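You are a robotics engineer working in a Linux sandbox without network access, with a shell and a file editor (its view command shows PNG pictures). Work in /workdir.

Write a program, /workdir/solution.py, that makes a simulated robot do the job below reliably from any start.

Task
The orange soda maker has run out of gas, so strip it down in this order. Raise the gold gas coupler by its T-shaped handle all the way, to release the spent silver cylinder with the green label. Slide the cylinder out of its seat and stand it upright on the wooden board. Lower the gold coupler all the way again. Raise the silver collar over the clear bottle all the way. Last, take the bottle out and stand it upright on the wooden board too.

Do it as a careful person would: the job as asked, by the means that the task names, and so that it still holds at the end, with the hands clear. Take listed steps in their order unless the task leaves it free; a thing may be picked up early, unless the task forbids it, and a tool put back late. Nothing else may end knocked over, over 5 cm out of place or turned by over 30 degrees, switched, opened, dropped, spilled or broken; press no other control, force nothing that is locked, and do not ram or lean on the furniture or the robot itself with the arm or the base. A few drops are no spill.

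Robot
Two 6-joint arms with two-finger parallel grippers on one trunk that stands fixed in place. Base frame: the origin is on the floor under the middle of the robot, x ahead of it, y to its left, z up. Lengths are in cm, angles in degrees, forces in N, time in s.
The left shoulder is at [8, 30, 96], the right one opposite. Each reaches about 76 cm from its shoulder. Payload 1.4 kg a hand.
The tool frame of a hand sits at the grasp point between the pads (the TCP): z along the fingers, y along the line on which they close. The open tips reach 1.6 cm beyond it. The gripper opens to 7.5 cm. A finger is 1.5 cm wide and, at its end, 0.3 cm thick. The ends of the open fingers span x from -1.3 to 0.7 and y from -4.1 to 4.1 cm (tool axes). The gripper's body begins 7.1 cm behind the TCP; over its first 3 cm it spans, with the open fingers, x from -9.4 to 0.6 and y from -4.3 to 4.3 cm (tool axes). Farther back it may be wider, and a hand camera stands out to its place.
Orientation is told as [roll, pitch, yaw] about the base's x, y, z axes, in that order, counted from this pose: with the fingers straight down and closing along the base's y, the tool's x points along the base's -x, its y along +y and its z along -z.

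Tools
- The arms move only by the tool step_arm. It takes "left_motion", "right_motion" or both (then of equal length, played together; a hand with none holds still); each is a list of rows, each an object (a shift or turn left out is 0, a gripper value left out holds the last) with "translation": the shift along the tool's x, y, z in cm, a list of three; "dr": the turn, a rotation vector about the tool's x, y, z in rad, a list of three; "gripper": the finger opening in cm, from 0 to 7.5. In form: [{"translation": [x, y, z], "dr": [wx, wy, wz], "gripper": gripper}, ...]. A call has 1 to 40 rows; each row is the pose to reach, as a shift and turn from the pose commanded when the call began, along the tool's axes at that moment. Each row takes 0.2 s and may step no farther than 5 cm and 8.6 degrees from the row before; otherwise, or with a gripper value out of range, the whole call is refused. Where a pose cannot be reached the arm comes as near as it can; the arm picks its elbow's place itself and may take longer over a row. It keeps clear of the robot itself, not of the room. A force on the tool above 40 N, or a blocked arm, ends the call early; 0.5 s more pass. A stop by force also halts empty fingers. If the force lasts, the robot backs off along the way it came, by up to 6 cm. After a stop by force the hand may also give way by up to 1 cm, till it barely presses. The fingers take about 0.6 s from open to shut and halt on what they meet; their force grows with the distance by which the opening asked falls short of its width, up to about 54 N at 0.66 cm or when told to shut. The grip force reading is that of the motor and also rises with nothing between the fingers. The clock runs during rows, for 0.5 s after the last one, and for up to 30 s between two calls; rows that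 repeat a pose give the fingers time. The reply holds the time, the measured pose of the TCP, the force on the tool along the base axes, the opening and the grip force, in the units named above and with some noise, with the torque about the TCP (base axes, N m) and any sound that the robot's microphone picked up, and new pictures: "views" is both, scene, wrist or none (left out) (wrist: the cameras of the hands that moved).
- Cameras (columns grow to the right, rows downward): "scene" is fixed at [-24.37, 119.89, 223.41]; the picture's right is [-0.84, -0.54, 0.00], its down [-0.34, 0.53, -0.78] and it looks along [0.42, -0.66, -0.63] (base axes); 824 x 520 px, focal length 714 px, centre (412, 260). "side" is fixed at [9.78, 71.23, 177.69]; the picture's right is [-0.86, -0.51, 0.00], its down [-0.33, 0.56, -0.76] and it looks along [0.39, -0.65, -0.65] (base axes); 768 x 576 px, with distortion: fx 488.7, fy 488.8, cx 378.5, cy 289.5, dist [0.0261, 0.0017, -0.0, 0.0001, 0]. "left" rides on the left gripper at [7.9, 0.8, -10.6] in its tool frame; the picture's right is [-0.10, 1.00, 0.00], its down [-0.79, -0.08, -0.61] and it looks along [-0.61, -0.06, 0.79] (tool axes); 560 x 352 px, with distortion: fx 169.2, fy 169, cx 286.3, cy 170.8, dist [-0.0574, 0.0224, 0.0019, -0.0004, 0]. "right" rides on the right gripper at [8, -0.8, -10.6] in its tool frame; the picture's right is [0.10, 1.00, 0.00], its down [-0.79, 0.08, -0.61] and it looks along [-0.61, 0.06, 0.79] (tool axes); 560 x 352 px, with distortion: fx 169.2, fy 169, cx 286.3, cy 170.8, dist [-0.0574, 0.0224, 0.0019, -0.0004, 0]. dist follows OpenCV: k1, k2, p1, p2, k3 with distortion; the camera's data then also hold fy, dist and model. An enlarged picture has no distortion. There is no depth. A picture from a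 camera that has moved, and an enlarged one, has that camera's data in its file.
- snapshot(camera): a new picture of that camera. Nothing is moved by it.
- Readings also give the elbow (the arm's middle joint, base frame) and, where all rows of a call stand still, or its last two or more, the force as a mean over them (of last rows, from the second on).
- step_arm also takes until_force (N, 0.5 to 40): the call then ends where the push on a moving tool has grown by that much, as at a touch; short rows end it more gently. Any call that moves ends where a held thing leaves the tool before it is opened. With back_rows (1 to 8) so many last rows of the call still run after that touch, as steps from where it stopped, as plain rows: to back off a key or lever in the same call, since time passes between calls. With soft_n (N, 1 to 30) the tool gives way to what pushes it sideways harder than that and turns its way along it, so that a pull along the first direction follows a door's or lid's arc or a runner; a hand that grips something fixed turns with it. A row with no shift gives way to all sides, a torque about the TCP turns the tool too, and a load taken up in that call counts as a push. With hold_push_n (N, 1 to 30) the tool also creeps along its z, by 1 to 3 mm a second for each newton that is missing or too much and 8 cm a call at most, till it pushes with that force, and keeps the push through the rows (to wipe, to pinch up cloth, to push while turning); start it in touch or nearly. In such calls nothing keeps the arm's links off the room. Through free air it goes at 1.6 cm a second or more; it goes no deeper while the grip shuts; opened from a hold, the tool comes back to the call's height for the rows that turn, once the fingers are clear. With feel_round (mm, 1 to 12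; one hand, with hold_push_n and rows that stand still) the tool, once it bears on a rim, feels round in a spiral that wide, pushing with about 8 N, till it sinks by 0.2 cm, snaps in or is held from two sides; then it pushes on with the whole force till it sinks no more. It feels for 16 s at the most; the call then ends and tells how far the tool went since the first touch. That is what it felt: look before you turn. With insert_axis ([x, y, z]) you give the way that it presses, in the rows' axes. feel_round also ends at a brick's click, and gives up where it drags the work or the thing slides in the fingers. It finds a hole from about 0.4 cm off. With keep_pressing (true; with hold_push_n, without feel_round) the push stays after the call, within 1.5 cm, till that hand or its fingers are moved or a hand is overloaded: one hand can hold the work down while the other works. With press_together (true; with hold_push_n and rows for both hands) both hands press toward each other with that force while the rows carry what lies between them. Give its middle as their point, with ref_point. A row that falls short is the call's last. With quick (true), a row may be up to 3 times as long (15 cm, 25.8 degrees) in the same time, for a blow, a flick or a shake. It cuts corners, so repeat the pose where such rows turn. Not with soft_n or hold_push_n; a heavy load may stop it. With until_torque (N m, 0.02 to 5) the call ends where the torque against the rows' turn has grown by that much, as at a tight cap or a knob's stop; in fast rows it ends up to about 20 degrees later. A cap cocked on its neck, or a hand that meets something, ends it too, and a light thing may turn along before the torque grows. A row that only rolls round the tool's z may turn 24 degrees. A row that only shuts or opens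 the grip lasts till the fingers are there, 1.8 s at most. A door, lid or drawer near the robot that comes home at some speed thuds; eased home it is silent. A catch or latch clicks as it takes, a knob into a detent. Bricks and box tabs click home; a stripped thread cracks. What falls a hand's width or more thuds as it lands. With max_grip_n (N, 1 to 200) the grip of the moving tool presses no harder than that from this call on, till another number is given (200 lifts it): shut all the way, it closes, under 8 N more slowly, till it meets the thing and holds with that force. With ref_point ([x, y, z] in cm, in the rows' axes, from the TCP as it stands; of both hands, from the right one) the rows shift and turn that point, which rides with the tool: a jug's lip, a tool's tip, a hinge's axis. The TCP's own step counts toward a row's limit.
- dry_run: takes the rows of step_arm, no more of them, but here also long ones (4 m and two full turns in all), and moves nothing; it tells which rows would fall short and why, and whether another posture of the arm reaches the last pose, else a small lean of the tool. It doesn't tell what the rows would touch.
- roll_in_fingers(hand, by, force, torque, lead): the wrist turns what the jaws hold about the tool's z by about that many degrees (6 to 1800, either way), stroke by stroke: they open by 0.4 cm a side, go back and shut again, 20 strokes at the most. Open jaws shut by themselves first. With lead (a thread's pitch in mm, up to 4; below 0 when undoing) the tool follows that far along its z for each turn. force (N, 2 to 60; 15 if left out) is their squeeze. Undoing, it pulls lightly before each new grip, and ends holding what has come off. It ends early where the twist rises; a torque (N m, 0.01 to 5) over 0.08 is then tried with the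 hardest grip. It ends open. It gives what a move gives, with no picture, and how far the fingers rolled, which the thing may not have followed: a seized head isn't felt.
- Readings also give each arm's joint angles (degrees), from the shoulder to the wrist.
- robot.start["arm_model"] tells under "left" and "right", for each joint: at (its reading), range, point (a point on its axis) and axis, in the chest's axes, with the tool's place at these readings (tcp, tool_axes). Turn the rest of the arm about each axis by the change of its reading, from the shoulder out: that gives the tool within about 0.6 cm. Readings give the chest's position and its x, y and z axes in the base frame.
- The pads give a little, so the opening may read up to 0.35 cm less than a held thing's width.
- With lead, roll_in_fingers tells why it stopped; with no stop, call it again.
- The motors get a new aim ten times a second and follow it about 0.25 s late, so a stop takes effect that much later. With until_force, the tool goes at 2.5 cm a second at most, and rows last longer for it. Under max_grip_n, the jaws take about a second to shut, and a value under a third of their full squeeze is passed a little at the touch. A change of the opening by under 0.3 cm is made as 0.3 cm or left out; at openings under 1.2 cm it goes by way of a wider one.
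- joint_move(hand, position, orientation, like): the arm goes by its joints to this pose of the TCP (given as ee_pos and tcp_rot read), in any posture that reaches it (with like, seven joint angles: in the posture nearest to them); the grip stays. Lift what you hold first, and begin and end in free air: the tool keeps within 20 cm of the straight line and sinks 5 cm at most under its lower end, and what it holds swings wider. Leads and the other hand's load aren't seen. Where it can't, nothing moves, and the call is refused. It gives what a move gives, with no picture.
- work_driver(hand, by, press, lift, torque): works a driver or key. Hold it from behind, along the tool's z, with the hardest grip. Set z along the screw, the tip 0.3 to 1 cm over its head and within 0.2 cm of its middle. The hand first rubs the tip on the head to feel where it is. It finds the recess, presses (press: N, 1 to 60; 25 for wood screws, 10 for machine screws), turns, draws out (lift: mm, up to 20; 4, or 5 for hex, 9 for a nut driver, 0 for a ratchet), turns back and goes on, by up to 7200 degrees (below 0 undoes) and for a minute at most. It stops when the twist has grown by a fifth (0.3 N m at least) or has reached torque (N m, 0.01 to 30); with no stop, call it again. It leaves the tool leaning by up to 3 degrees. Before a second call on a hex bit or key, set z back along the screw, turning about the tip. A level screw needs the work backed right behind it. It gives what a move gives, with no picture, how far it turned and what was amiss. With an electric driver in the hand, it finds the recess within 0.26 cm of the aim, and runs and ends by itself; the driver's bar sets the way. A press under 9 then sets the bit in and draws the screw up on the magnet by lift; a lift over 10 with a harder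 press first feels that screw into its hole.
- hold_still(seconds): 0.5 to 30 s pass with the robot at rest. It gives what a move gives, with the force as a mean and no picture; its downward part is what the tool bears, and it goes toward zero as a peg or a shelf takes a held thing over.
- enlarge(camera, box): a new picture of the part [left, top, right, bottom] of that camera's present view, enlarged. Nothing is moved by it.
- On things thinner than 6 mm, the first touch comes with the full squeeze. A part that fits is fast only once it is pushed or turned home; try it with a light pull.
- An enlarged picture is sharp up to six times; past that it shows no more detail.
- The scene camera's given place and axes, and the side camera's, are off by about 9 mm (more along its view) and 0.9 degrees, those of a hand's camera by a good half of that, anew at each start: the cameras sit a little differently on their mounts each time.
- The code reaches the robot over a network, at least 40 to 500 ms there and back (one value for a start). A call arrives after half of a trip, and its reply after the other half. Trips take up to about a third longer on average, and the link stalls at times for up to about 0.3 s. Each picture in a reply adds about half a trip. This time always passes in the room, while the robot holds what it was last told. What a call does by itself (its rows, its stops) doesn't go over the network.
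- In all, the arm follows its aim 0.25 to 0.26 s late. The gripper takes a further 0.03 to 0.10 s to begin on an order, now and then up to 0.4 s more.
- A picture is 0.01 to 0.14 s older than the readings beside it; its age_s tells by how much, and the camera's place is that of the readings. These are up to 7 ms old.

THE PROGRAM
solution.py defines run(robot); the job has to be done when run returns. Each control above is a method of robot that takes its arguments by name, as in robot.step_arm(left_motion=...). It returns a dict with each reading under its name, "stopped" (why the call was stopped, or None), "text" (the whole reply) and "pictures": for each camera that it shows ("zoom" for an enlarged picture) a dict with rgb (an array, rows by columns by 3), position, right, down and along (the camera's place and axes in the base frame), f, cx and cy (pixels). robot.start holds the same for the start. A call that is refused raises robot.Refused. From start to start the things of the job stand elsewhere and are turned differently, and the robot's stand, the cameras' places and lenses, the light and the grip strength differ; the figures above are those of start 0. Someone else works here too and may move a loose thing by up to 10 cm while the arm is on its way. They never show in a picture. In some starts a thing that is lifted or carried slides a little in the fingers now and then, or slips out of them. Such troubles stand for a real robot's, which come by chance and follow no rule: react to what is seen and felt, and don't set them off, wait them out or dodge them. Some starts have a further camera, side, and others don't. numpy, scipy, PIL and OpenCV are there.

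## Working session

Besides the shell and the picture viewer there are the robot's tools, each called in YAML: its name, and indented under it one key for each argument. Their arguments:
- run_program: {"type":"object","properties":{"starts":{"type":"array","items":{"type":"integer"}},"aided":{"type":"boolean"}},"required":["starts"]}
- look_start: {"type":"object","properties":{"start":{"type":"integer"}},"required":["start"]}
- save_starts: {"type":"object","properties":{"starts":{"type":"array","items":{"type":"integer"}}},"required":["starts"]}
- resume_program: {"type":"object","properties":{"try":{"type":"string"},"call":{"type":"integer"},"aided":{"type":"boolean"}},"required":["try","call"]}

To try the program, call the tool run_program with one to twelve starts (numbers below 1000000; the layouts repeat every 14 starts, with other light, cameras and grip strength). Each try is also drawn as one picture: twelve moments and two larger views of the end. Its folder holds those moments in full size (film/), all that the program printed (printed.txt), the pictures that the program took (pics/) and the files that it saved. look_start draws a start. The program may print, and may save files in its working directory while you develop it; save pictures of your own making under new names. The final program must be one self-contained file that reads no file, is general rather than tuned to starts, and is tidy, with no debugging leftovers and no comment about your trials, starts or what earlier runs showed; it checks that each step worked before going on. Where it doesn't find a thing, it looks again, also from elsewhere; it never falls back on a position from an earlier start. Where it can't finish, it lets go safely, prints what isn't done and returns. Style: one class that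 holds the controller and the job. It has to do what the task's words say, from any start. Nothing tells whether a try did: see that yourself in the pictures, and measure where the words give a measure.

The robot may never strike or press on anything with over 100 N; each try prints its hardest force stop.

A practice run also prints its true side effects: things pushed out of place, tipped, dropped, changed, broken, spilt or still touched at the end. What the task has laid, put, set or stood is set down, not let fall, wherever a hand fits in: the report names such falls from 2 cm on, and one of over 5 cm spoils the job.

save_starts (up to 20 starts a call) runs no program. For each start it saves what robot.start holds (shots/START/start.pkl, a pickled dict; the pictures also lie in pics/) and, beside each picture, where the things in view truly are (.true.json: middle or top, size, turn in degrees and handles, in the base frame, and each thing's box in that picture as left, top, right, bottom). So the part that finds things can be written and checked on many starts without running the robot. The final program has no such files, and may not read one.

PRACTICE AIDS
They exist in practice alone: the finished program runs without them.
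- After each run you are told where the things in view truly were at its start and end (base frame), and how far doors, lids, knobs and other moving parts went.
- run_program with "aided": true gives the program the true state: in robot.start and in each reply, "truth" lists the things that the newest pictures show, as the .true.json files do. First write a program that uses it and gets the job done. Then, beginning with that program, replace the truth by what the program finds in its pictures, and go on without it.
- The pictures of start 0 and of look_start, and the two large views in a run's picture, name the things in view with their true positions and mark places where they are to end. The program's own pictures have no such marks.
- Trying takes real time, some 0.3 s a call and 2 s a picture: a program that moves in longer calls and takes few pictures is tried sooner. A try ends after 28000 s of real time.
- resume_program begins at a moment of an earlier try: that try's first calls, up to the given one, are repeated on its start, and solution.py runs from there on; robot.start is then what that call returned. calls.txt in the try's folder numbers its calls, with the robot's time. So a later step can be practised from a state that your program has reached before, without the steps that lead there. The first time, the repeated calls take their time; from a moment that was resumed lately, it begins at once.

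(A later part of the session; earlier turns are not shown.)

run_program:
  starts: [1008,1009,1010,1011,1012,1013,1014,1015,1016,1017,1018,1019]
  aided: false

```text
start 1008: the program ran to its end; ended at 360 s after 199 calls; force stops 0; side effects: none; picture: runs/052_start1008/film.png
truly, at the start (base frame, cm): gas coupler middle [60.7, -12.5, 121.3], slid to -0.0 (shut 0.0, open 5.2); gas cylinder middle [63.0, -12.5, 106.2], turned 180.0 degrees; wooden board middle [61.5, 29.6, 92.1], turned 94.0 degrees; soda maker collar middle [63.0, 3.4, 116.6], slid to 4.5 (shut 0.0, open 4.5); soda bottle middle [63.0, 2.2, 103.8], turned 180.0 degrees; dish cloth middle [58.2, -48.2, 91.1], its own corners [[48.8, -38.4, 91.1], [48.3, -57.1, 91.1], [67.1, -57.7, 91.1], [67.6, -39.1, 91.1]], 100% lying open; cutlery drawer middle [70.7, 28.0, 77.1], slid to 0.0 (shut 0.0, open 41.0); candle drawer middle [70.4, -37.0, 76.9], slid to 0.0 (shut 0.0, open 41.0); ice drawer middle [73.0, -38.0, 95.5], slid to 0.0 (shut 0.0, open 14.0); ice button middle [67.5, -32.0, 113.0], slid to -0.0 (shut 0.0, open 0.2); milk jug middle [65.3, 57.1, 96.0], turned -80.0 degrees; soda maker middle [63.0, -4.0, 109.5], turned 180.0 degrees; wrapping drawer middle [70.7, 28.0, 61.2], slid to 0.0 (shut 0.0, open 41.0); ice maker middle [84.0, -38.0, 104.5], turned -90.0 degrees
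truly, at the end (base frame, cm): gas coupler middle [60.7, -12.6, 121.3], slid to -0.0 (shut 0.0, open 5.2); gas cylinder middle [66.7, 34.9, 106.8], turned -154.0 degrees; wooden board middle [61.5, 29.6, 92.1], turned 94.0 degrees; soda maker collar middle [63.3, 3.3, 121.1], slid to 0.01 (shut 0.0, open 4.5); soda bottle middle [56.9, 21.3, 104.4], turned -179.0 degrees
truly, parts that move: gas coupler slides from 0 (shut) to 52 (open) mm: -0 at the start, -0 to 52 on the way, -0 at the end; soda maker collar slides from 0 (shut) to 45 (open) mm: 45 at the start, 0 to 45 on the way, 0.1 at the end; cutlery drawer slides from 0 (shut) to 410 (open) mm: 0 at the start, 0 to 0 on the way, 0 at the end; candle drawer slides from 0 (shut) to 410 (open) mm: 0 at the start, 0 to 0 on the way, 0 at the end; ice drawer slides from 0 (shut) to 140 (open) mm: 0 at the start, 0 to 0 on the way, 0 at the end; ice button slides from 0 (shut) to 2 (open) mm: -0 at the start, -0 to -0 on the way, -0 at the end; wrapping drawer slides from 0 (shut) to 410 (open) mm: 0 at the start, 0 to 0 on the way, 0 at the end; fizz button slides from 0 (shut) to 2 (open) mm: -0 at the start, -0 to -0 on the way, -0 at the end
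The soda maker is stripped down.

start 1009: the program ran to its end; ended at 383 s after 202 calls; force stops 0; side effects: none; picture: runs/052_start1009/film.png
truly, at the start (base frame, cm): gas coupler middle [55.7, -17.5, 121.3], slid to -0.0 (shut 0.0, open 5.2); gas cylinder middle [58.0, -17.5, 106.2], turned 180.0 degrees; wooden board middle [56.6, 26.9, 92.1], turned 179.0 degrees; soda maker collar middle [58.0, -1.6, 116.6], slid to 4.5 (shut 0.0, open 4.5); soda bottle middle [58.0, -2.8, 103.8], turned 180.0 degrees; dish cloth middle [53.2, -53.2, 91.1], its own corners [[43.8, -43.4, 91.1], [43.3, -62.1, 91.1], [62.1, -62.7, 91.1], [62.6, -44.1, 91.1]], 100% lying open; cutlery drawer middle [65.7, 23.0, 77.1], slid to 0.0 (shut 0.0, open 41.0); candle drawer middle [65.4, -42.0, 76.9], slid to 0.0 (shut 0.0, open 41.0); ice drawer middle [68.0, -43.0, 95.5], slid to 0.0 (shut 0.0, open 14.0); soda maker middle [58.0, -9.0, 109.5], turned 180.0 degrees; ice button middle [62.5, -37.0, 113.0], slid to -0.0 (shut 0.0, open 0.2); milk jug middle [60.3, 52.1, 96.0], turned -80.0 degrees; wrapping drawer middle [65.7, 23.0, 61.2], slid to 0.0 (shut 0.0, open 41.0)
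truly, at the end (base frame, cm): gas coupler middle [55.6, -17.2, 121.3], slid to -0.0 (shut 0.0, open 5.2); gas cylinder middle [67.5, 30.2, 106.8], turned -152.0 degrees; wooden board middle [56.6, 26.9, 92.1], turned 179.0 degrees; soda maker collar middle [58.1, -1.2, 121.1], slid to 0.01 (shut 0.0, open 4.5); soda bottle middle [51.9, 21.2, 104.4], turned -180.0 degrees; dish cloth middle [53.2, -53.2, 91.1], its own corners [[43.8, -43.4, 91.1], [43.3, -62.1, 91.1], [62.1, -62.7, 91.1], [62.6, -44.1, 91.1]], 100% lying open
truly, parts that move: gas coupler slides from 0 (shut) to 52 (open) mm: -0 at the start, -0 to 52 on the way, -0 at the end; soda maker collar slides from 0 (shut) to 45 (open) mm: 45 at the start, 0 to 45 on the way, 0.1 at the end; cutlery drawer slides from 0 (shut) to 410 (open) mm: 0 at the start, 0 to 0 on the way, 0 at the end; candle drawer slides from 0 (shut) to 410 (open) mm: 0 at the start, 0 to 0 on the way, 0 at the end; ice drawer slides from 0 (shut) to 140 (open) mm: 0 at the start, 0 to 0 on the way, 0 at the end; ice button slides from 0 (shut) to 2 (open) mm: -0 at the start, -0 to -0 on the way, -0 at the end; wrapping drawer slides from 0 (shut) to 410 (open) mm: 0 at the start, 0 to 0 on the way, 0 at the end; fizz button slides from 0 (shut) to 2 (open) mm: -0 at the start, -0 to -0 on the way, -0 at the end
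The soda maker is stripped down.

start 1010: the program ran to its end; ended at 405 s after 196 calls; force stops 0; side effects: none; picture: runs/052_start1010/film.png
truly, at the start (base frame, cm): gas coupler middle [60.7, -17.5, 121.3], slid to -0.0 (shut 0.0, open 5.2); gas cylinder middle [63.0, -17.5, 106.2], turned 180.0 degrees; wooden board middle [63.0, 23.4, 92.1], turned 2.0 degrees; soda maker collar middle [63.0, -1.6, 116.6], slid to 4.5 (shut 0.0, open 4.5); soda bottle middle [63.0, -2.8, 103.8], turned 180.0 degrees; dish cloth middle [58.2, -53.2, 91.1], its own corners [[48.8, -43.4, 91.1], [48.3, -62.1, 91.1], [67.1, -62.7, 91.1], [67.6, -44.1, 91.1]], 100% lying open; candle drawer middle [70.4, -42.0, 76.9], slid to 0.0 (shut 0.0, open 41.0); ice drawer middle [73.0, -43.0, 95.5], slid to 0.0 (shut 0.0, open 14.0); ice button middle [67.5, -37.0, 113.0], slid to -0.0 (shut 0.0, open 0.2); soda maker middle [63.0, -9.0, 109.5], turned 180.0 degrees; cutlery drawer middle [70.7, 23.0, 77.1], slid to 0.0 (shut 0.0, open 41.0); milk jug middle [65.3, 52.1, 96.0], turned -80.0 degrees
truly, at the end (base frame, cm): gas coupler middle [61.0, -16.6, 121.3], slid to -0.0 (shut 0.0, open 5.2); gas cylinder middle [68.0, 29.4, 106.8], turned -154.0 degrees; wooden board middle [63.0, 23.4, 92.1], turned 1.0 degrees; soda maker collar middle [63.4, -0.7, 121.1], slid to 0.03 (shut 0.0, open 4.5); soda bottle middle [55.8, 17.1, 104.4], turned 176.0 degrees
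truly, parts that move: gas coupler slides from 0 (shut) to 52 (open) mm: -0 at the start, -0 to 52 on the way, -0 at the end; soda maker collar slides from 0 (shut) to 45 (open) mm: 45 at the start, 0 to 45 on the way, 0.3 at the end; candle drawer slides from 0 (shut) to 410 (open) mm: 0 at the start, 0 to 0 on the way, 0 at the end; ice drawer slides from 0 (shut) to 140 (open) mm: 0 at the start, 0 to 0 on the way, 0 at the end; ice button slides from 0 (shut) to 2 (open) mm: -0 at the start, -0 to -0 on the way, -0 at the end; cutlery drawer slides from 0 (shut) to 410 (open) mm: 0 at the start, 0 to 0 on the way, 0 at the end; fizz button slides from 0 (shut) to 2 (open) mm: -0 at the start, -0 to -0 on the way, -0 at the end; froth button slides from 0 (shut) to 2 (open) mm: -0 at the start, -0 to -0 on the way, -0 at the end
The soda maker is stripped down.

start 1011: the program ran to its end; ended at 386 s after 200 calls; force stops 1, the hardest at 40 N; side effects: none; picture: runs/052_start1011/film.png
truly, at the start (base frame, cm): gas coupler middle [60.7, -17.5, 121.3], slid to -0.0 (shut 0.0, open 5.2); gas cylinder middle [63.0, -17.5, 106.2], turned 180.0 degrees; wooden board middle [62.1, 24.8, 92.1], turned -180.0 degrees; soda maker collar middle [63.0, -1.6, 116.6], slid to 4.5 (shut 0.0, open 4.5); soda bottle middle [63.0, -2.8, 103.8], turned 180.0 degrees; dish cloth middle [58.2, -53.2, 91.1], its own corners [[48.8, -43.4, 91.1], [48.3, -62.1, 91.1], [67.1, -62.7, 91.1], [67.6, -44.1, 91.1]], 100% lying open; candle drawer middle [70.4, -42.0, 76.9], slid to 0.0 (shut 0.0, open 41.0); ice drawer middle [73.0, -43.0, 95.5], slid to 0.0 (shut 0.0, open 14.0); ice button middle [67.5, -37.0, 113.0], slid to -0.0 (shut 0.0, open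 0.2); soda maker middle [63.0, -9.0, 109.5], turned 180.0 degrees; cutlery drawer middle [70.7, 23.0, 77.1], slid to 0.0 (shut 0.0, open 41.0); milk jug middle [65.3, 52.1, 96.0], turned -80.0 degrees
truly, at the end (base frame, cm): gas coupler middle [60.1, -18.3, 121.3], slid to -0.0 (shut 0.0, open 5.2); gas cylinder middle [67.7, 29.2, 106.8], turned -161.0 degrees; wooden board middle [62.1, 24.8, 92.1], turned -180.0 degrees; soda maker collar middle [63.5, -2.5, 121.1], slid to 0.01 (shut 0.0, open 4.5); soda bottle middle [56.6, 18.7, 104.4], turned 180.0 degrees
truly, parts that move: gas coupler slides from 0 (shut) to 52 (open) mm: -0 at the start, -0 to 52 on the way, -0 at the end; soda maker collar slides from 0 (shut) to 45 (open) mm: 45 at the start, 0 to 45 on the way, 0.1 at the end; candle drawer slides from 0 (shut) to 410 (open) mm: 0 at the start, 0 to 0 on the way, 0 at the end; ice drawer slides from 0 (shut) to 140 (open) mm: 0 at the start, 0 to 0 on the way, 0 at the end; ice button slides from 0 (shut) to 2 (open) mm: -0 at the start, -0 to -0 on the way, -0 at the end; cutlery drawer slides from 0 (shut) to 410 (open) mm: 0 at the start, 0 to 0 on the way, 0 at the end; fizz button slides from 0 (shut) to 2 (open) mm: -0 at the start, -0 to -0 on the way, -0 at the end; froth button slides from 0 (shut) to 2 (open) mm: -0 at the start, -0 to -0 on the way, -0 at the end
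The soda maker is stripped down.

start 1012: the program ran to its end; ended at 355 s after 194 calls; force stops 0; side effects: none; picture: runs/052_start1012/film.png
truly, at the start (base frame, cm): gas coupler middle [65.7, -12.5, 121.3], slid to -0.0 (shut 0.0, open 5.2); gas cylinder middle [68.0, -12.5, 106.2], turned 180.0 degrees; wooden board middle [67.7, 29.8, 92.1], turned 179.0 degrees; soda maker collar middle [68.0, 3.4, 116.6], slid to 4.5 (shut 0.0, open 4.5); soda bottle middle [68.0, 2.2, 103.8], turned 180.0 degrees; dish cloth middle [63.2, -48.2, 91.1], its own corners [[53.8, -38.4, 91.1], [53.3, -57.1, 91.1], [72.1, -57.7, 91.1], [72.6, -39.1, 91.1]], 100% lying open; cutlery drawer middle [75.7, 28.0, 77.1], slid to 0.0 (shut 0.0, open 41.0); candle drawer middle [75.4, -37.0, 76.9], slid to 0.0 (shut 0.0, open 41.0); ice drawer middle [78.0, -38.0, 95.5], slid to 0.0 (shut 0.0, open 14.0); ice button middle [72.5, -32.0, 113.0], slid to -0.0 (shut 0.0, open 0.2); milk jug middle [70.3, 57.1, 96.0], turned -80.0 degrees; soda maker middle [68.0, -4.0, 109.5], turned 180.0 degrees
truly, at the end (base frame, cm): gas coupler middle [66.0, -11.9, 121.3], slid to -0.0 (shut 0.0, open 5.2); gas cylinder middle [67.9, 34.7, 106.8], turned -159.0 degrees; wooden board middle [67.7, 29.8, 92.1], turned 179.0 degrees; soda maker collar middle [68.6, 4.0, 121.1], slid to 0.01 (shut 0.0, open 4.5); soda bottle middle [57.6, 24.5, 104.4], turned 179.0 degrees
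truly, parts that move: gas coupler slides from 0 (shut) to 52 (open) mm: -0 at the start, -0 to 52 on the way, -0 at the end; soda maker collar slides from 0 (shut) to 45 (open) mm: 45 at the start, -0 to 45 on the way, 0.1 at the end; cutlery drawer slides from 0 (shut) to 410 (open) mm: 0 at the start, 0 to 0 on the way, 0 at the end; candle drawer slides from 0 (shut) to 410 (open) mm: 0 at the start, 0 to 0 on the way, 0 at the end; ice drawer slides from 0 (shut) to 140 (open) mm: 0 at the start, 0 to 0 on the way, 0 at the end; ice button slides from 0 (shut) to 2 (open) mm: -0 at the start, -0 to -0 on the way, -0 at the end; fizz button slides from 0 (shut) to 2 (open) mm: -0 at the start, -0 to -0 on the way, -0 at the end; froth button slides from 0 (shut) to 2 (open) mm: -0 at the start, -0 to -0 on the way, -0 at the end
The soda maker is stripped down.

start 1013: the program ran to its end; ended at 398 s after 201 calls; force stops 0; side effects: none; picture: runs/052_start1013/film.png
truly, at the start (base frame, cm): gas coupler middle [60.7, -12.5, 121.3], slid to -0.0 (shut 0.0, open 5.2); gas cylinder middle [63.0, -12.5, 106.2], turned 180.0 degrees; wooden board middle [63.3, 30.1, 92.1], turned 87.0 degrees; soda maker collar middle [63.0, 3.4, 116.6], slid to 4.5 (shut 0.0, open 4.5); soda bottle middle [63.0, 2.2, 103.8], turned 180.0 degrees; dish cloth middle [58.2, -48.2, 91.1], its own corners [[48.8, -38.4, 91.1], [48.3, -57.1, 91.1], [67.1, -57.7, 91.1], [67.6, -39.1, 91.1]], 100% lying open; cutlery drawer middle [70.7, 28.0, 77.1], slid to 0.0 (shut 0.0, open 41.0); candle drawer middle [70.4, -37.0, 76.9], slid to 0.0 (shut 0.0, open 41.0); ice drawer middle [73.0, -38.0, 95.5], slid to 0.0 (shut 0.0, open 14.0); ice button middle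 [67.5, -32.0, 113.0], slid to -0.0 (shut 0.0, open 0.2); milk jug middle [65.3, 57.1, 96.0], turned -80.0 degrees; wrapping drawer middle [70.7, 28.0, 61.2], slid to 0.0 (shut 0.0, open 41.0); soda maker middle [63.0, -4.0, 109.5], turned 180.0 degrees; ice maker middle [84.0, -38.0, 104.5], turned -90.0 degrees
truly, at the end (base frame, cm): gas coupler middle [61.2, -11.6, 121.3], slid to -0.0 (shut 0.0, open 5.2); gas cylinder middle [67.7, 34.8, 106.8], turned -154.0 degrees; wooden board middle [63.3, 30.1, 92.1], turned 87.0 degrees; soda maker collar middle [63.0, 4.4, 121.1], slid to 0.01 (shut 0.0, open 4.5); soda bottle middle [56.2, 21.5, 104.4], turned -179.0 degrees
truly, parts that move: gas coupler slides from 0 (shut) to 52 (open) mm: -0 at the start, -0 to 52 on the way, -0 at the end; soda maker collar slides from 0 (shut) to 45 (open) mm: 45 at the start, -0 to 45 on the way, 0.1 at the end; cutlery drawer slides from 0 (shut) to 410 (open) mm: 0 at the start, 0 to 0 on the way, 0 at the end; candle drawer slides from 0 (shut) to 410 (open) mm: 0 at the start, 0 to 0 on the way, 0 at the end; ice drawer slides from 0 (shut) to 140 (open) mm: 0 at the start, 0 to 0 on the way, 0 at the end; ice button slides from 0 (shut) to 2 (open) mm: -0 at the start, -0 to -0 on the way, -0 at the end; wrapping drawer slides from 0 (shut) to 410 (open) mm: 0 at the start, 0 to 0 on the way, 0 at the end; fizz button slides from 0 (shut) to 2 (open) mm: -0 at the start, -0 to -0 on the way, -0 at the end
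The soda maker is stripped down.

start 1014: the program ran to its end; ended at 425 s after 210 calls; force stops 1, the hardest at 40 N; side effects: none; picture: runs/052_start1014/film.png
truly, at the start (base frame, cm): gas coupler middle [60.7, -17.5, 121.3], slid to -0.0 (shut 0.0, open 5.2); gas cylinder middle [63.0, -17.5, 106.2], turned 180.0 degrees; wooden board middle [61.6, 24.7, 92.1], turned -177.0 degrees; soda maker collar middle [63.0, -1.6, 116.6], slid to 4.5 (shut 0.0, open 4.5); soda bottle middle [63.0, -2.8, 103.8], turned 180.0 degrees; dish cloth middle [58.2, -53.2, 91.1], its own corners [[48.8, -43.4, 91.1], [48.3, -62.1, 91.1], [67.1, -62.7, 91.1], [67.6, -44.1, 91.1]], 100% lying open; candle drawer middle [70.4, -42.0, 76.9], slid to 0.0 (shut 0.0, open 41.0); ice drawer middle [73.0, -43.0, 95.5], slid to 0.0 (shut 0.0, open 14.0); ice button middle [67.5, -37.0, 113.0], slid to -0.0 (shut 0.0, open 0.2); soda maker middle [63.0, -9.0, 109.5], turned 180.0 degrees; milk jug middle [65.3, 52.1, 96.0], turned -80.0 degrees; cutlery drawer middle [70.7, 23.0, 77.1], slid to 0.0 (shut 0.0, open 41.0)
truly, at the end (base frame, cm): gas coupler middle [60.5, -17.0, 121.3], slid to -0.0 (shut 0.0, open 5.2); gas cylinder middle [68.6, 29.7, 106.8], turned -159.0 degrees; wooden board middle [61.6, 24.7, 92.1], turned -177.0 degrees; soda maker collar middle [62.7, -1.1, 121.1], slid to 0.01 (shut 0.0, open 4.5); soda bottle middle [54.8, 18.4, 104.4], turned 177.0 degrees
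truly, parts that move: gas coupler slides from 0 (shut) to 52 (open) mm: -0 at the start, -0 to 52 on the way, -0 at the end; soda maker collar slides from 0 (shut) to 45 (open) mm: 45 at the start, -0 to 45 on the way, 0.1 at the end; candle drawer slides from 0 (shut) to 410 (open) mm: 0 at the start, 0 to 0 on the way, 0 at the end; ice drawer slides from 0 (shut) to 140 (open) mm: 0 at the start, 0 to 0 on the way, 0 at the end; ice button slides from 0 (shut) to 2 (open) mm: -0 at the start, -0 to -0 on the way, -0 at the end; cutlery drawer slides from 0 (shut) to 410 (open) mm: 0 at the start, 0 to 0 on the way, 0 at the end; fizz button slides from 0 (shut) to 2 (open) mm: -0 at the start, -0 to -0 on the way, -0 at the end; froth button slides from 0 (shut) to 2 (open) mm: -0 at the start, -0 to -0 on the way, -0 at the end
The soda maker is stripped down.

start 1015: the program ran to its end; ended at 405 s after 213 calls; force stops 2, the hardest at 40 N; side effects: none; picture: runs/052_start1015/film.png
truly, at the start (base frame, cm): gas coupler middle [60.7, -17.5, 121.3], slid to -0.0 (shut 0.0, open 5.2); gas cylinder middle [63.0, -17.5, 106.2], turned 180.0 degrees; wooden board middle [62.2, 28.1, 92.1], turned 179.0 degrees; soda maker collar middle [63.0, -1.6, 116.6], slid to 4.5 (shut 0.0, open 4.5); soda bottle middle [63.0, -2.8, 103.8], turned 180.0 degrees; dish cloth middle [58.2, -53.2, 91.1], its own corners [[48.8, -43.4, 91.1], [48.3, -62.1, 91.1], [67.1, -62.7, 91.1], [67.6, -44.1, 91.1]], 100% lying open; candle drawer middle [70.4, -42.0, 76.9], slid to 0.0 (shut 0.0, open 41.0); ice drawer middle [73.0, -43.0, 95.5], slid to 0.0 (shut 0.0, open 14.0); ice button middle [67.5, -37.0, 113.0], slid to -0.0 (shut 0.0, open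 0.2); soda maker middle [63.0, -9.0, 109.5], turned 180.0 degrees; milk jug middle [65.3, 52.1, 96.0], turned -80.0 degrees; cutlery drawer middle [70.7, 23.0, 77.1], slid to 0.0 (shut 0.0, open 41.0)
truly, at the end (base frame, cm): gas coupler middle [60.4, -16.3, 121.3], slid to -0.0 (shut 0.0, open 5.2); gas cylinder middle [66.2, 29.6, 106.8], turned -153.0 degrees; wooden board middle [62.2, 28.1, 92.1], turned 179.0 degrees; soda maker collar middle [61.7, -0.3, 121.1], slid to 0.01 (shut 0.0, open 4.5); soda bottle middle [52.6, 22.3, 104.4], turned -180.0 degrees
truly, parts that move: gas coupler slides from 0 (shut) to 52 (open) mm: -0 at the start, -0 to 52 on the way, -0 at the end; soda maker collar slides from 0 (shut) to 45 (open) mm: 45 at the start, -0 to 45 on the way, 0.1 at the end; candle drawer slides from 0 (shut) to 410 (open) mm: 0 at the start, 0 to 0 on the way, 0 at the end; ice drawer slides from 0 (shut) to 140 (open) mm: 0 at the start, 0 to 0 on the way, 0 at the end; ice button slides from 0 (shut) to 2 (open) mm: -0 at the start, -0 to -0 on the way, -0 at the end; cutlery drawer slides from 0 (shut) to 410 (open) mm: 0 at the start, 0 to 0 on the way, 0 at the end; fizz button slides from 0 (shut) to 2 (open) mm: -0 at the start, -0 to -0 on the way, -0 at the end; froth button slides from 0 (shut) to 2 (open) mm: -0 at the start, -0 to -0 on the way, -0 at the end
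The soda maker is stripped down.

start 1016: the program ran to its end; ended at 365 s after 196 calls; force stops 1, the hardest at 40 N; side effects: none; picture: runs/052_start1016/film.png
truly, at the start (base frame, cm): gas coupler middle [60.7, -22.5, 121.3], slid to -0.0 (shut 0.0, open 5.2); gas cylinder middle [63.0, -22.5, 106.2], turned 180.0 degrees; wooden board middle [60.6, 20.7, 92.1], turned -90.0 degrees; soda maker collar middle [63.0, -6.6, 116.6], slid to 4.5 (shut 0.0, open 4.5); soda bottle middle [63.0, -7.8, 103.8], turned 180.0 degrees; milk jug middle [65.3, 47.1, 96.0], turned -80.0 degrees; dish cloth middle [58.2, -58.2, 91.1], its own corners [[48.8, -48.4, 91.1], [48.3, -67.1, 91.1], [67.1, -67.7, 91.1], [67.6, -49.1, 91.1]], 100% lying open; cutlery drawer middle [70.7, 18.0, 77.1], slid to 0.0 (shut 0.0, open 41.0); soda maker middle [63.0, -14.0, 109.5], turned 180.0 degrees; candle drawer middle [70.4, -47.0, 76.9], slid to 0.0 (shut 0.0, open 41.0); ice drawer middle [73.0, -48.0, 95.5], slid to 0.0 (shut 0.0, open 14.0); ice button middle [67.5, -42.0, 113.0], slid to -0.0 (shut 0.0, open 0.2); wrapping drawer middle [70.7, 18.0, 61.2], slid to 0.0 (shut 0.0, open 41.0)
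truly, at the end (base frame, cm): gas coupler middle [60.6, -21.3, 121.3], slid to -0.0 (shut 0.0, open 5.2); gas cylinder middle [67.2, 24.1, 106.8], turned -169.0 degrees; wooden board middle [60.6, 20.7, 92.1], turned -90.0 degrees; soda maker collar middle [64.9, -5.8, 121.1], slid to 0.05 (shut 0.0, open 4.5); soda bottle middle [58.9, 11.9, 104.4], turned 172.0 degrees
truly, parts that move: gas coupler slides from 0 (shut) to 52 (open) mm: -0 at the start, -0 to 52 on the way, -0 at the end; soda maker collar slides from 0 (shut) to 45 (open) mm: 45 at the start, -0 to 45 on the way, 0.5 at the end; cutlery drawer slides from 0 (shut) to 410 (open) mm: 0 at the start, 0 to 0 on the way, 0 at the end; candle drawer slides from 0 (shut) to 410 (open) mm: 0 at the start, 0 to 0 on the way, 0 at the end; ice drawer slides from 0 (shut) to 140 (open) mm: 0 at the start, 0 to 0 on the way, 0 at the end; ice button slides from 0 (shut) to 2 (open) mm: -0 at the start, -0 to -0 on the way, -0 at the end; wrapping drawer slides from 0 (shut) to 410 (open) mm: 0 at the start, 0 to 0 on the way, 0 at the end; fizz button slides from 0 (shut) to 2 (open) mm: -0 at the start, -0 to -0 on the way, -0 at the end
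The soda maker is stripped down.

start 1017: the program ran to its end; ended at 355 s after 196 calls; force stops 0; side effects: none; picture: runs/052_start1017/film.png
truly, at the start (base frame, cm): gas coupler middle [50.7, -17.5, 121.3], slid to -0.0 (shut 0.0, open 5.2); gas cylinder middle [53.0, -17.5, 106.2], turned 180.0 degrees; wooden board middle [52.9, 25.5, 92.1], turned 89.0 degrees; soda maker collar middle [53.0, -1.6, 116.6], slid to 4.5 (shut 0.0, open 4.5); soda bottle middle [53.0, -2.8, 103.8], turned 180.0 degrees; dish cloth middle [48.2, -53.2, 91.1], its own corners [[38.8, -43.4, 91.1], [38.3, -62.1, 91.1], [57.1, -62.7, 91.1], [57.6, -44.1, 91.1]], 100% lying open; cutlery drawer middle [60.7, 23.0, 77.1], slid to 0.0 (shut 0.0, open 41.0); candle drawer middle [60.4, -42.0, 76.9], slid to 0.0 (shut 0.0, open 41.0); milk jug middle [55.3, 52.1, 96.0], turned -80.0 degrees; ice drawer middle [63.0, -43.0, 95.5], slid to 0.0 (shut 0.0, open 14.0); ice button middle [57.5, -37.0, 113.0], slid to -0.0 (shut 0.0, open 0.2); soda maker middle [53.0, -9.0, 109.5], turned 180.0 degrees; wrapping drawer middle [60.7, 23.0, 61.2], slid to 0.0 (shut 0.0, open 41.0); ice maker middle [74.0, -43.0, 104.5], turned -90.0 degrees
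truly, at the end (base frame, cm): gas coupler middle [50.7, -17.4, 121.3], slid to -0.0 (shut 0.0, open 5.2); gas cylinder middle [59.0, 29.9, 106.8], turned -148.0 degrees; wooden board middle [52.9, 25.5, 92.1], turned 89.0 degrees; soda maker collar middle [53.2, -1.5, 121.1], slid to 0.01 (shut 0.0, open 4.5); soda bottle middle [46.3, 16.1, 104.4], turned 171.0 degrees; dish cloth middle [48.2, -53.2, 91.1], its own corners [[38.8, -43.4, 91.1], [38.3, -62.1, 91.1], [57.1, -62.7, 91.1], [57.6, -44.1, 91.1]], 100% lying open; milk jug middle [55.3, 52.1, 96.0], turned -80.0 degrees
truly, parts that move: gas coupler slides from 0 (shut) to 52 (open) mm: -0 at the start, -0 to 52 on the way, -0 at the end; soda maker collar slides from 0 (shut) to 45 (open) mm: 45 at the start, -0 to 45 on the way, 0.1 at the end; cutlery drawer slides from 0 (shut) to 410 (open) mm: 0 at the start, 0 to 0 on the way, 0 at the end; candle drawer slides from 0 (shut) to 410 (open) mm: 0 at the start, 0 to 0 on the way, 0 at the end; ice drawer slides from 0 (shut) to 140 (open) mm: 0 at the start, 0 to 0 on the way, 0 at the end; ice button slides from 0 (shut) to 2 (open) mm: -0 at the start, -0 to -0 on the way, -0 at the end; wrapping drawer slides from 0 (shut) to 410 (open) mm: 0 at the start, 0 to 0 on the way, 0 at the end; fizz button slides from 0 (shut) to 2 (open) mm: -0 at the start, -0 to -0 on the way, -0 at the end
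The soda maker is stripped down.

start 1018: the program ran to its end; ended at 398 s after 195 calls; force stops 0; side effects: none; picture: runs/052_start1018/film.png
truly, at the start (base frame, cm): gas coupler middle [65.7, -12.5, 121.3], slid to -0.0 (shut 0.0, open 5.2); gas cylinder middle [68.0, -12.5, 106.2], turned 180.0 degrees; wooden board middle [64.1, 28.2, 92.1], turned -88.0 degrees; soda maker collar middle [68.0, 3.4, 116.6], slid to 4.5 (shut 0.0, open 4.5); soda bottle middle [68.0, 2.2, 103.8], turned 180.0 degrees; dish cloth middle [63.2, -48.2, 91.1], its own corners [[53.8, -38.4, 91.1], [53.3, -57.1, 91.1], [72.1, -57.7, 91.1], [72.6, -39.1, 91.1]], 100% lying open; cutlery drawer middle [75.7, 28.0, 77.1], slid to 0.0 (shut 0.0, open 41.0); candle drawer middle [75.4, -37.0, 76.9], slid to 0.0 (shut 0.0, open 41.0); ice drawer middle [78.0, -38.0, 95.5], slid to 0.0 (shut 0.0, open 14.0); ice button middle [72.5, -32.0, 113.0], slid to -0.0 (shut 0.0, open 0.2); milk jug middle [70.3, 57.1, 96.0], turned -80.0 degrees; soda maker middle [68.0, -4.0, 109.5], turned 180.0 degrees
truly, at the end (base frame, cm): gas coupler middle [66.1, -12.5, 121.3], slid to -0.0 (shut 0.0, open 5.2); gas cylinder middle [68.4, 35.1, 106.8], turned -157.0 degrees; wooden board middle [64.1, 28.2, 92.1], turned -88.0 degrees; soda maker collar middle [68.2, 3.4, 121.1], slid to 0.01 (shut 0.0, open 4.5); soda bottle middle [61.5, 21.5, 104.4], turned -179.0 degrees
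truly, parts that move: gas coupler slides from 0 (shut) to 52 (open) mm: -0 at the start, -0 to 52 on the way, -0 at the end; soda maker collar slides from 0 (shut) to 45 (open) mm: 45 at the start, 0 to 45 on the way, 0.1 at the end; cutlery drawer slides from 0 (shut) to 410 (open) mm: 0 at the start, 0 to 0 on the way, 0 at the end; candle drawer slides from 0 (shut) to 410 (open) mm: 0 at the start, 0 to 0 on the way, 0 at the end; ice drawer slides from 0 (shut) to 140 (open) mm: 0 at the start, 0 to 0 on the way, 0 at the end; ice button slides from 0 (shut) to 2 (open) mm: -0 at the start, -0 to -0 on the way, -0 at the end; fizz button slides from 0 (shut) to 2 (open) mm: -0 at the start, -0 to -0 on the way, -0 at the end; froth button slides from 0 (shut) to 2 (open) mm: -0 at the start, -0 to -0 on the way, -0 at the end
The soda maker is stripped down.

start 1019: the program ran to its end; ended at 405 s after 210 calls; force stops 3, the hardest at 40 N; side effects: none; picture: runs/052_start1019/film.png
truly, at the start (base frame, cm): gas coupler middle [60.7, -12.5, 121.3], slid to -0.0 (shut 0.0, open 5.2); gas cylinder middle [63.0, -12.5, 106.2], turned 180.0 degrees; wooden board middle [64.9, 28.8, 92.1], turned 94.0 degrees; soda maker collar middle [63.0, 3.4, 116.6], slid to 4.5 (shut 0.0, open 4.5); soda bottle middle [63.0, 2.2, 103.8], turned 180.0 degrees; dish cloth middle [58.2, -48.2, 91.1], its own corners [[48.8, -38.4, 91.1], [48.3, -57.1, 91.1], [67.1, -57.7, 91.1], [67.6, -39.1, 91.1]], 100% lying open; cutlery drawer middle [70.7, 28.0, 77.1], slid to 0.0 (shut 0.0, open 41.0); candle drawer middle [70.4, -37.0, 76.9], slid to 0.0 (shut 0.0, open 41.0); ice drawer middle [73.0, -38.0, 95.5], slid to 0.0 (shut 0.0, open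 14.0); ice button middle [67.5, -32.0, 113.0], slid to -0.0 (shut 0.0, open 0.2); milk jug middle [65.3, 57.1, 96.0], turned -80.0 degrees; soda maker middle [63.0, -4.0, 109.5], turned 180.0 degrees; wrapping drawer middle [70.7, 28.0, 61.2], slid to 0.0 (shut 0.0, open 41.0); ice maker middle [84.0, -38.0, 104.5], turned -90.0 degrees
truly, at the end (base frame, cm): gas coupler middle [60.3, -13.4, 121.3], slid to -0.0 (shut 0.0, open 5.2); gas cylinder middle [66.5, 32.2, 106.8], turned -158.0 degrees; wooden board middle [64.9, 28.8, 92.1], turned 94.0 degrees; soda maker collar middle [63.2, 2.5, 121.1], slid to 0.01 (shut 0.0, open 4.5); soda bottle middle [59.8, 18.7, 104.4], turned 180.0 degrees
truly, parts that move: gas coupler slides from 0 (shut) to 52 (open) mm: -0 at the start, -0 to 52 on the way, -0 at the end; soda maker collar slides from 0 (shut) to 45 (open) mm: 45 at the start, -0 to 45 on the way, 0.1 at the end; cutlery drawer slides from 0 (shut) to 410 (open) mm: 0 at the start, 0 to 0 on the way, 0 at the end; candle drawer slides from 0 (shut) to 410 (open) mm: 0 at the start, 0 to 0 on the way, 0 at the end; ice drawer slides from 0 (shut) to 140 (open) mm: 0 at the start, 0 to 0 on the way, 0 at the end; ice button slides from 0 (shut) to 2 (open) mm: -0 at the start, -0 to -0 on the way, -0 at the end; wrapping drawer slides from 0 (shut) to 410 (open) mm: 0 at the start, 0 to 0 on the way, 0 at the end; fizz button slides from 0 (shut) to 2 (open) mm: -0 at the start, -0 to -0 on the way, -0 at the end
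The soda maker is stripped down.
```

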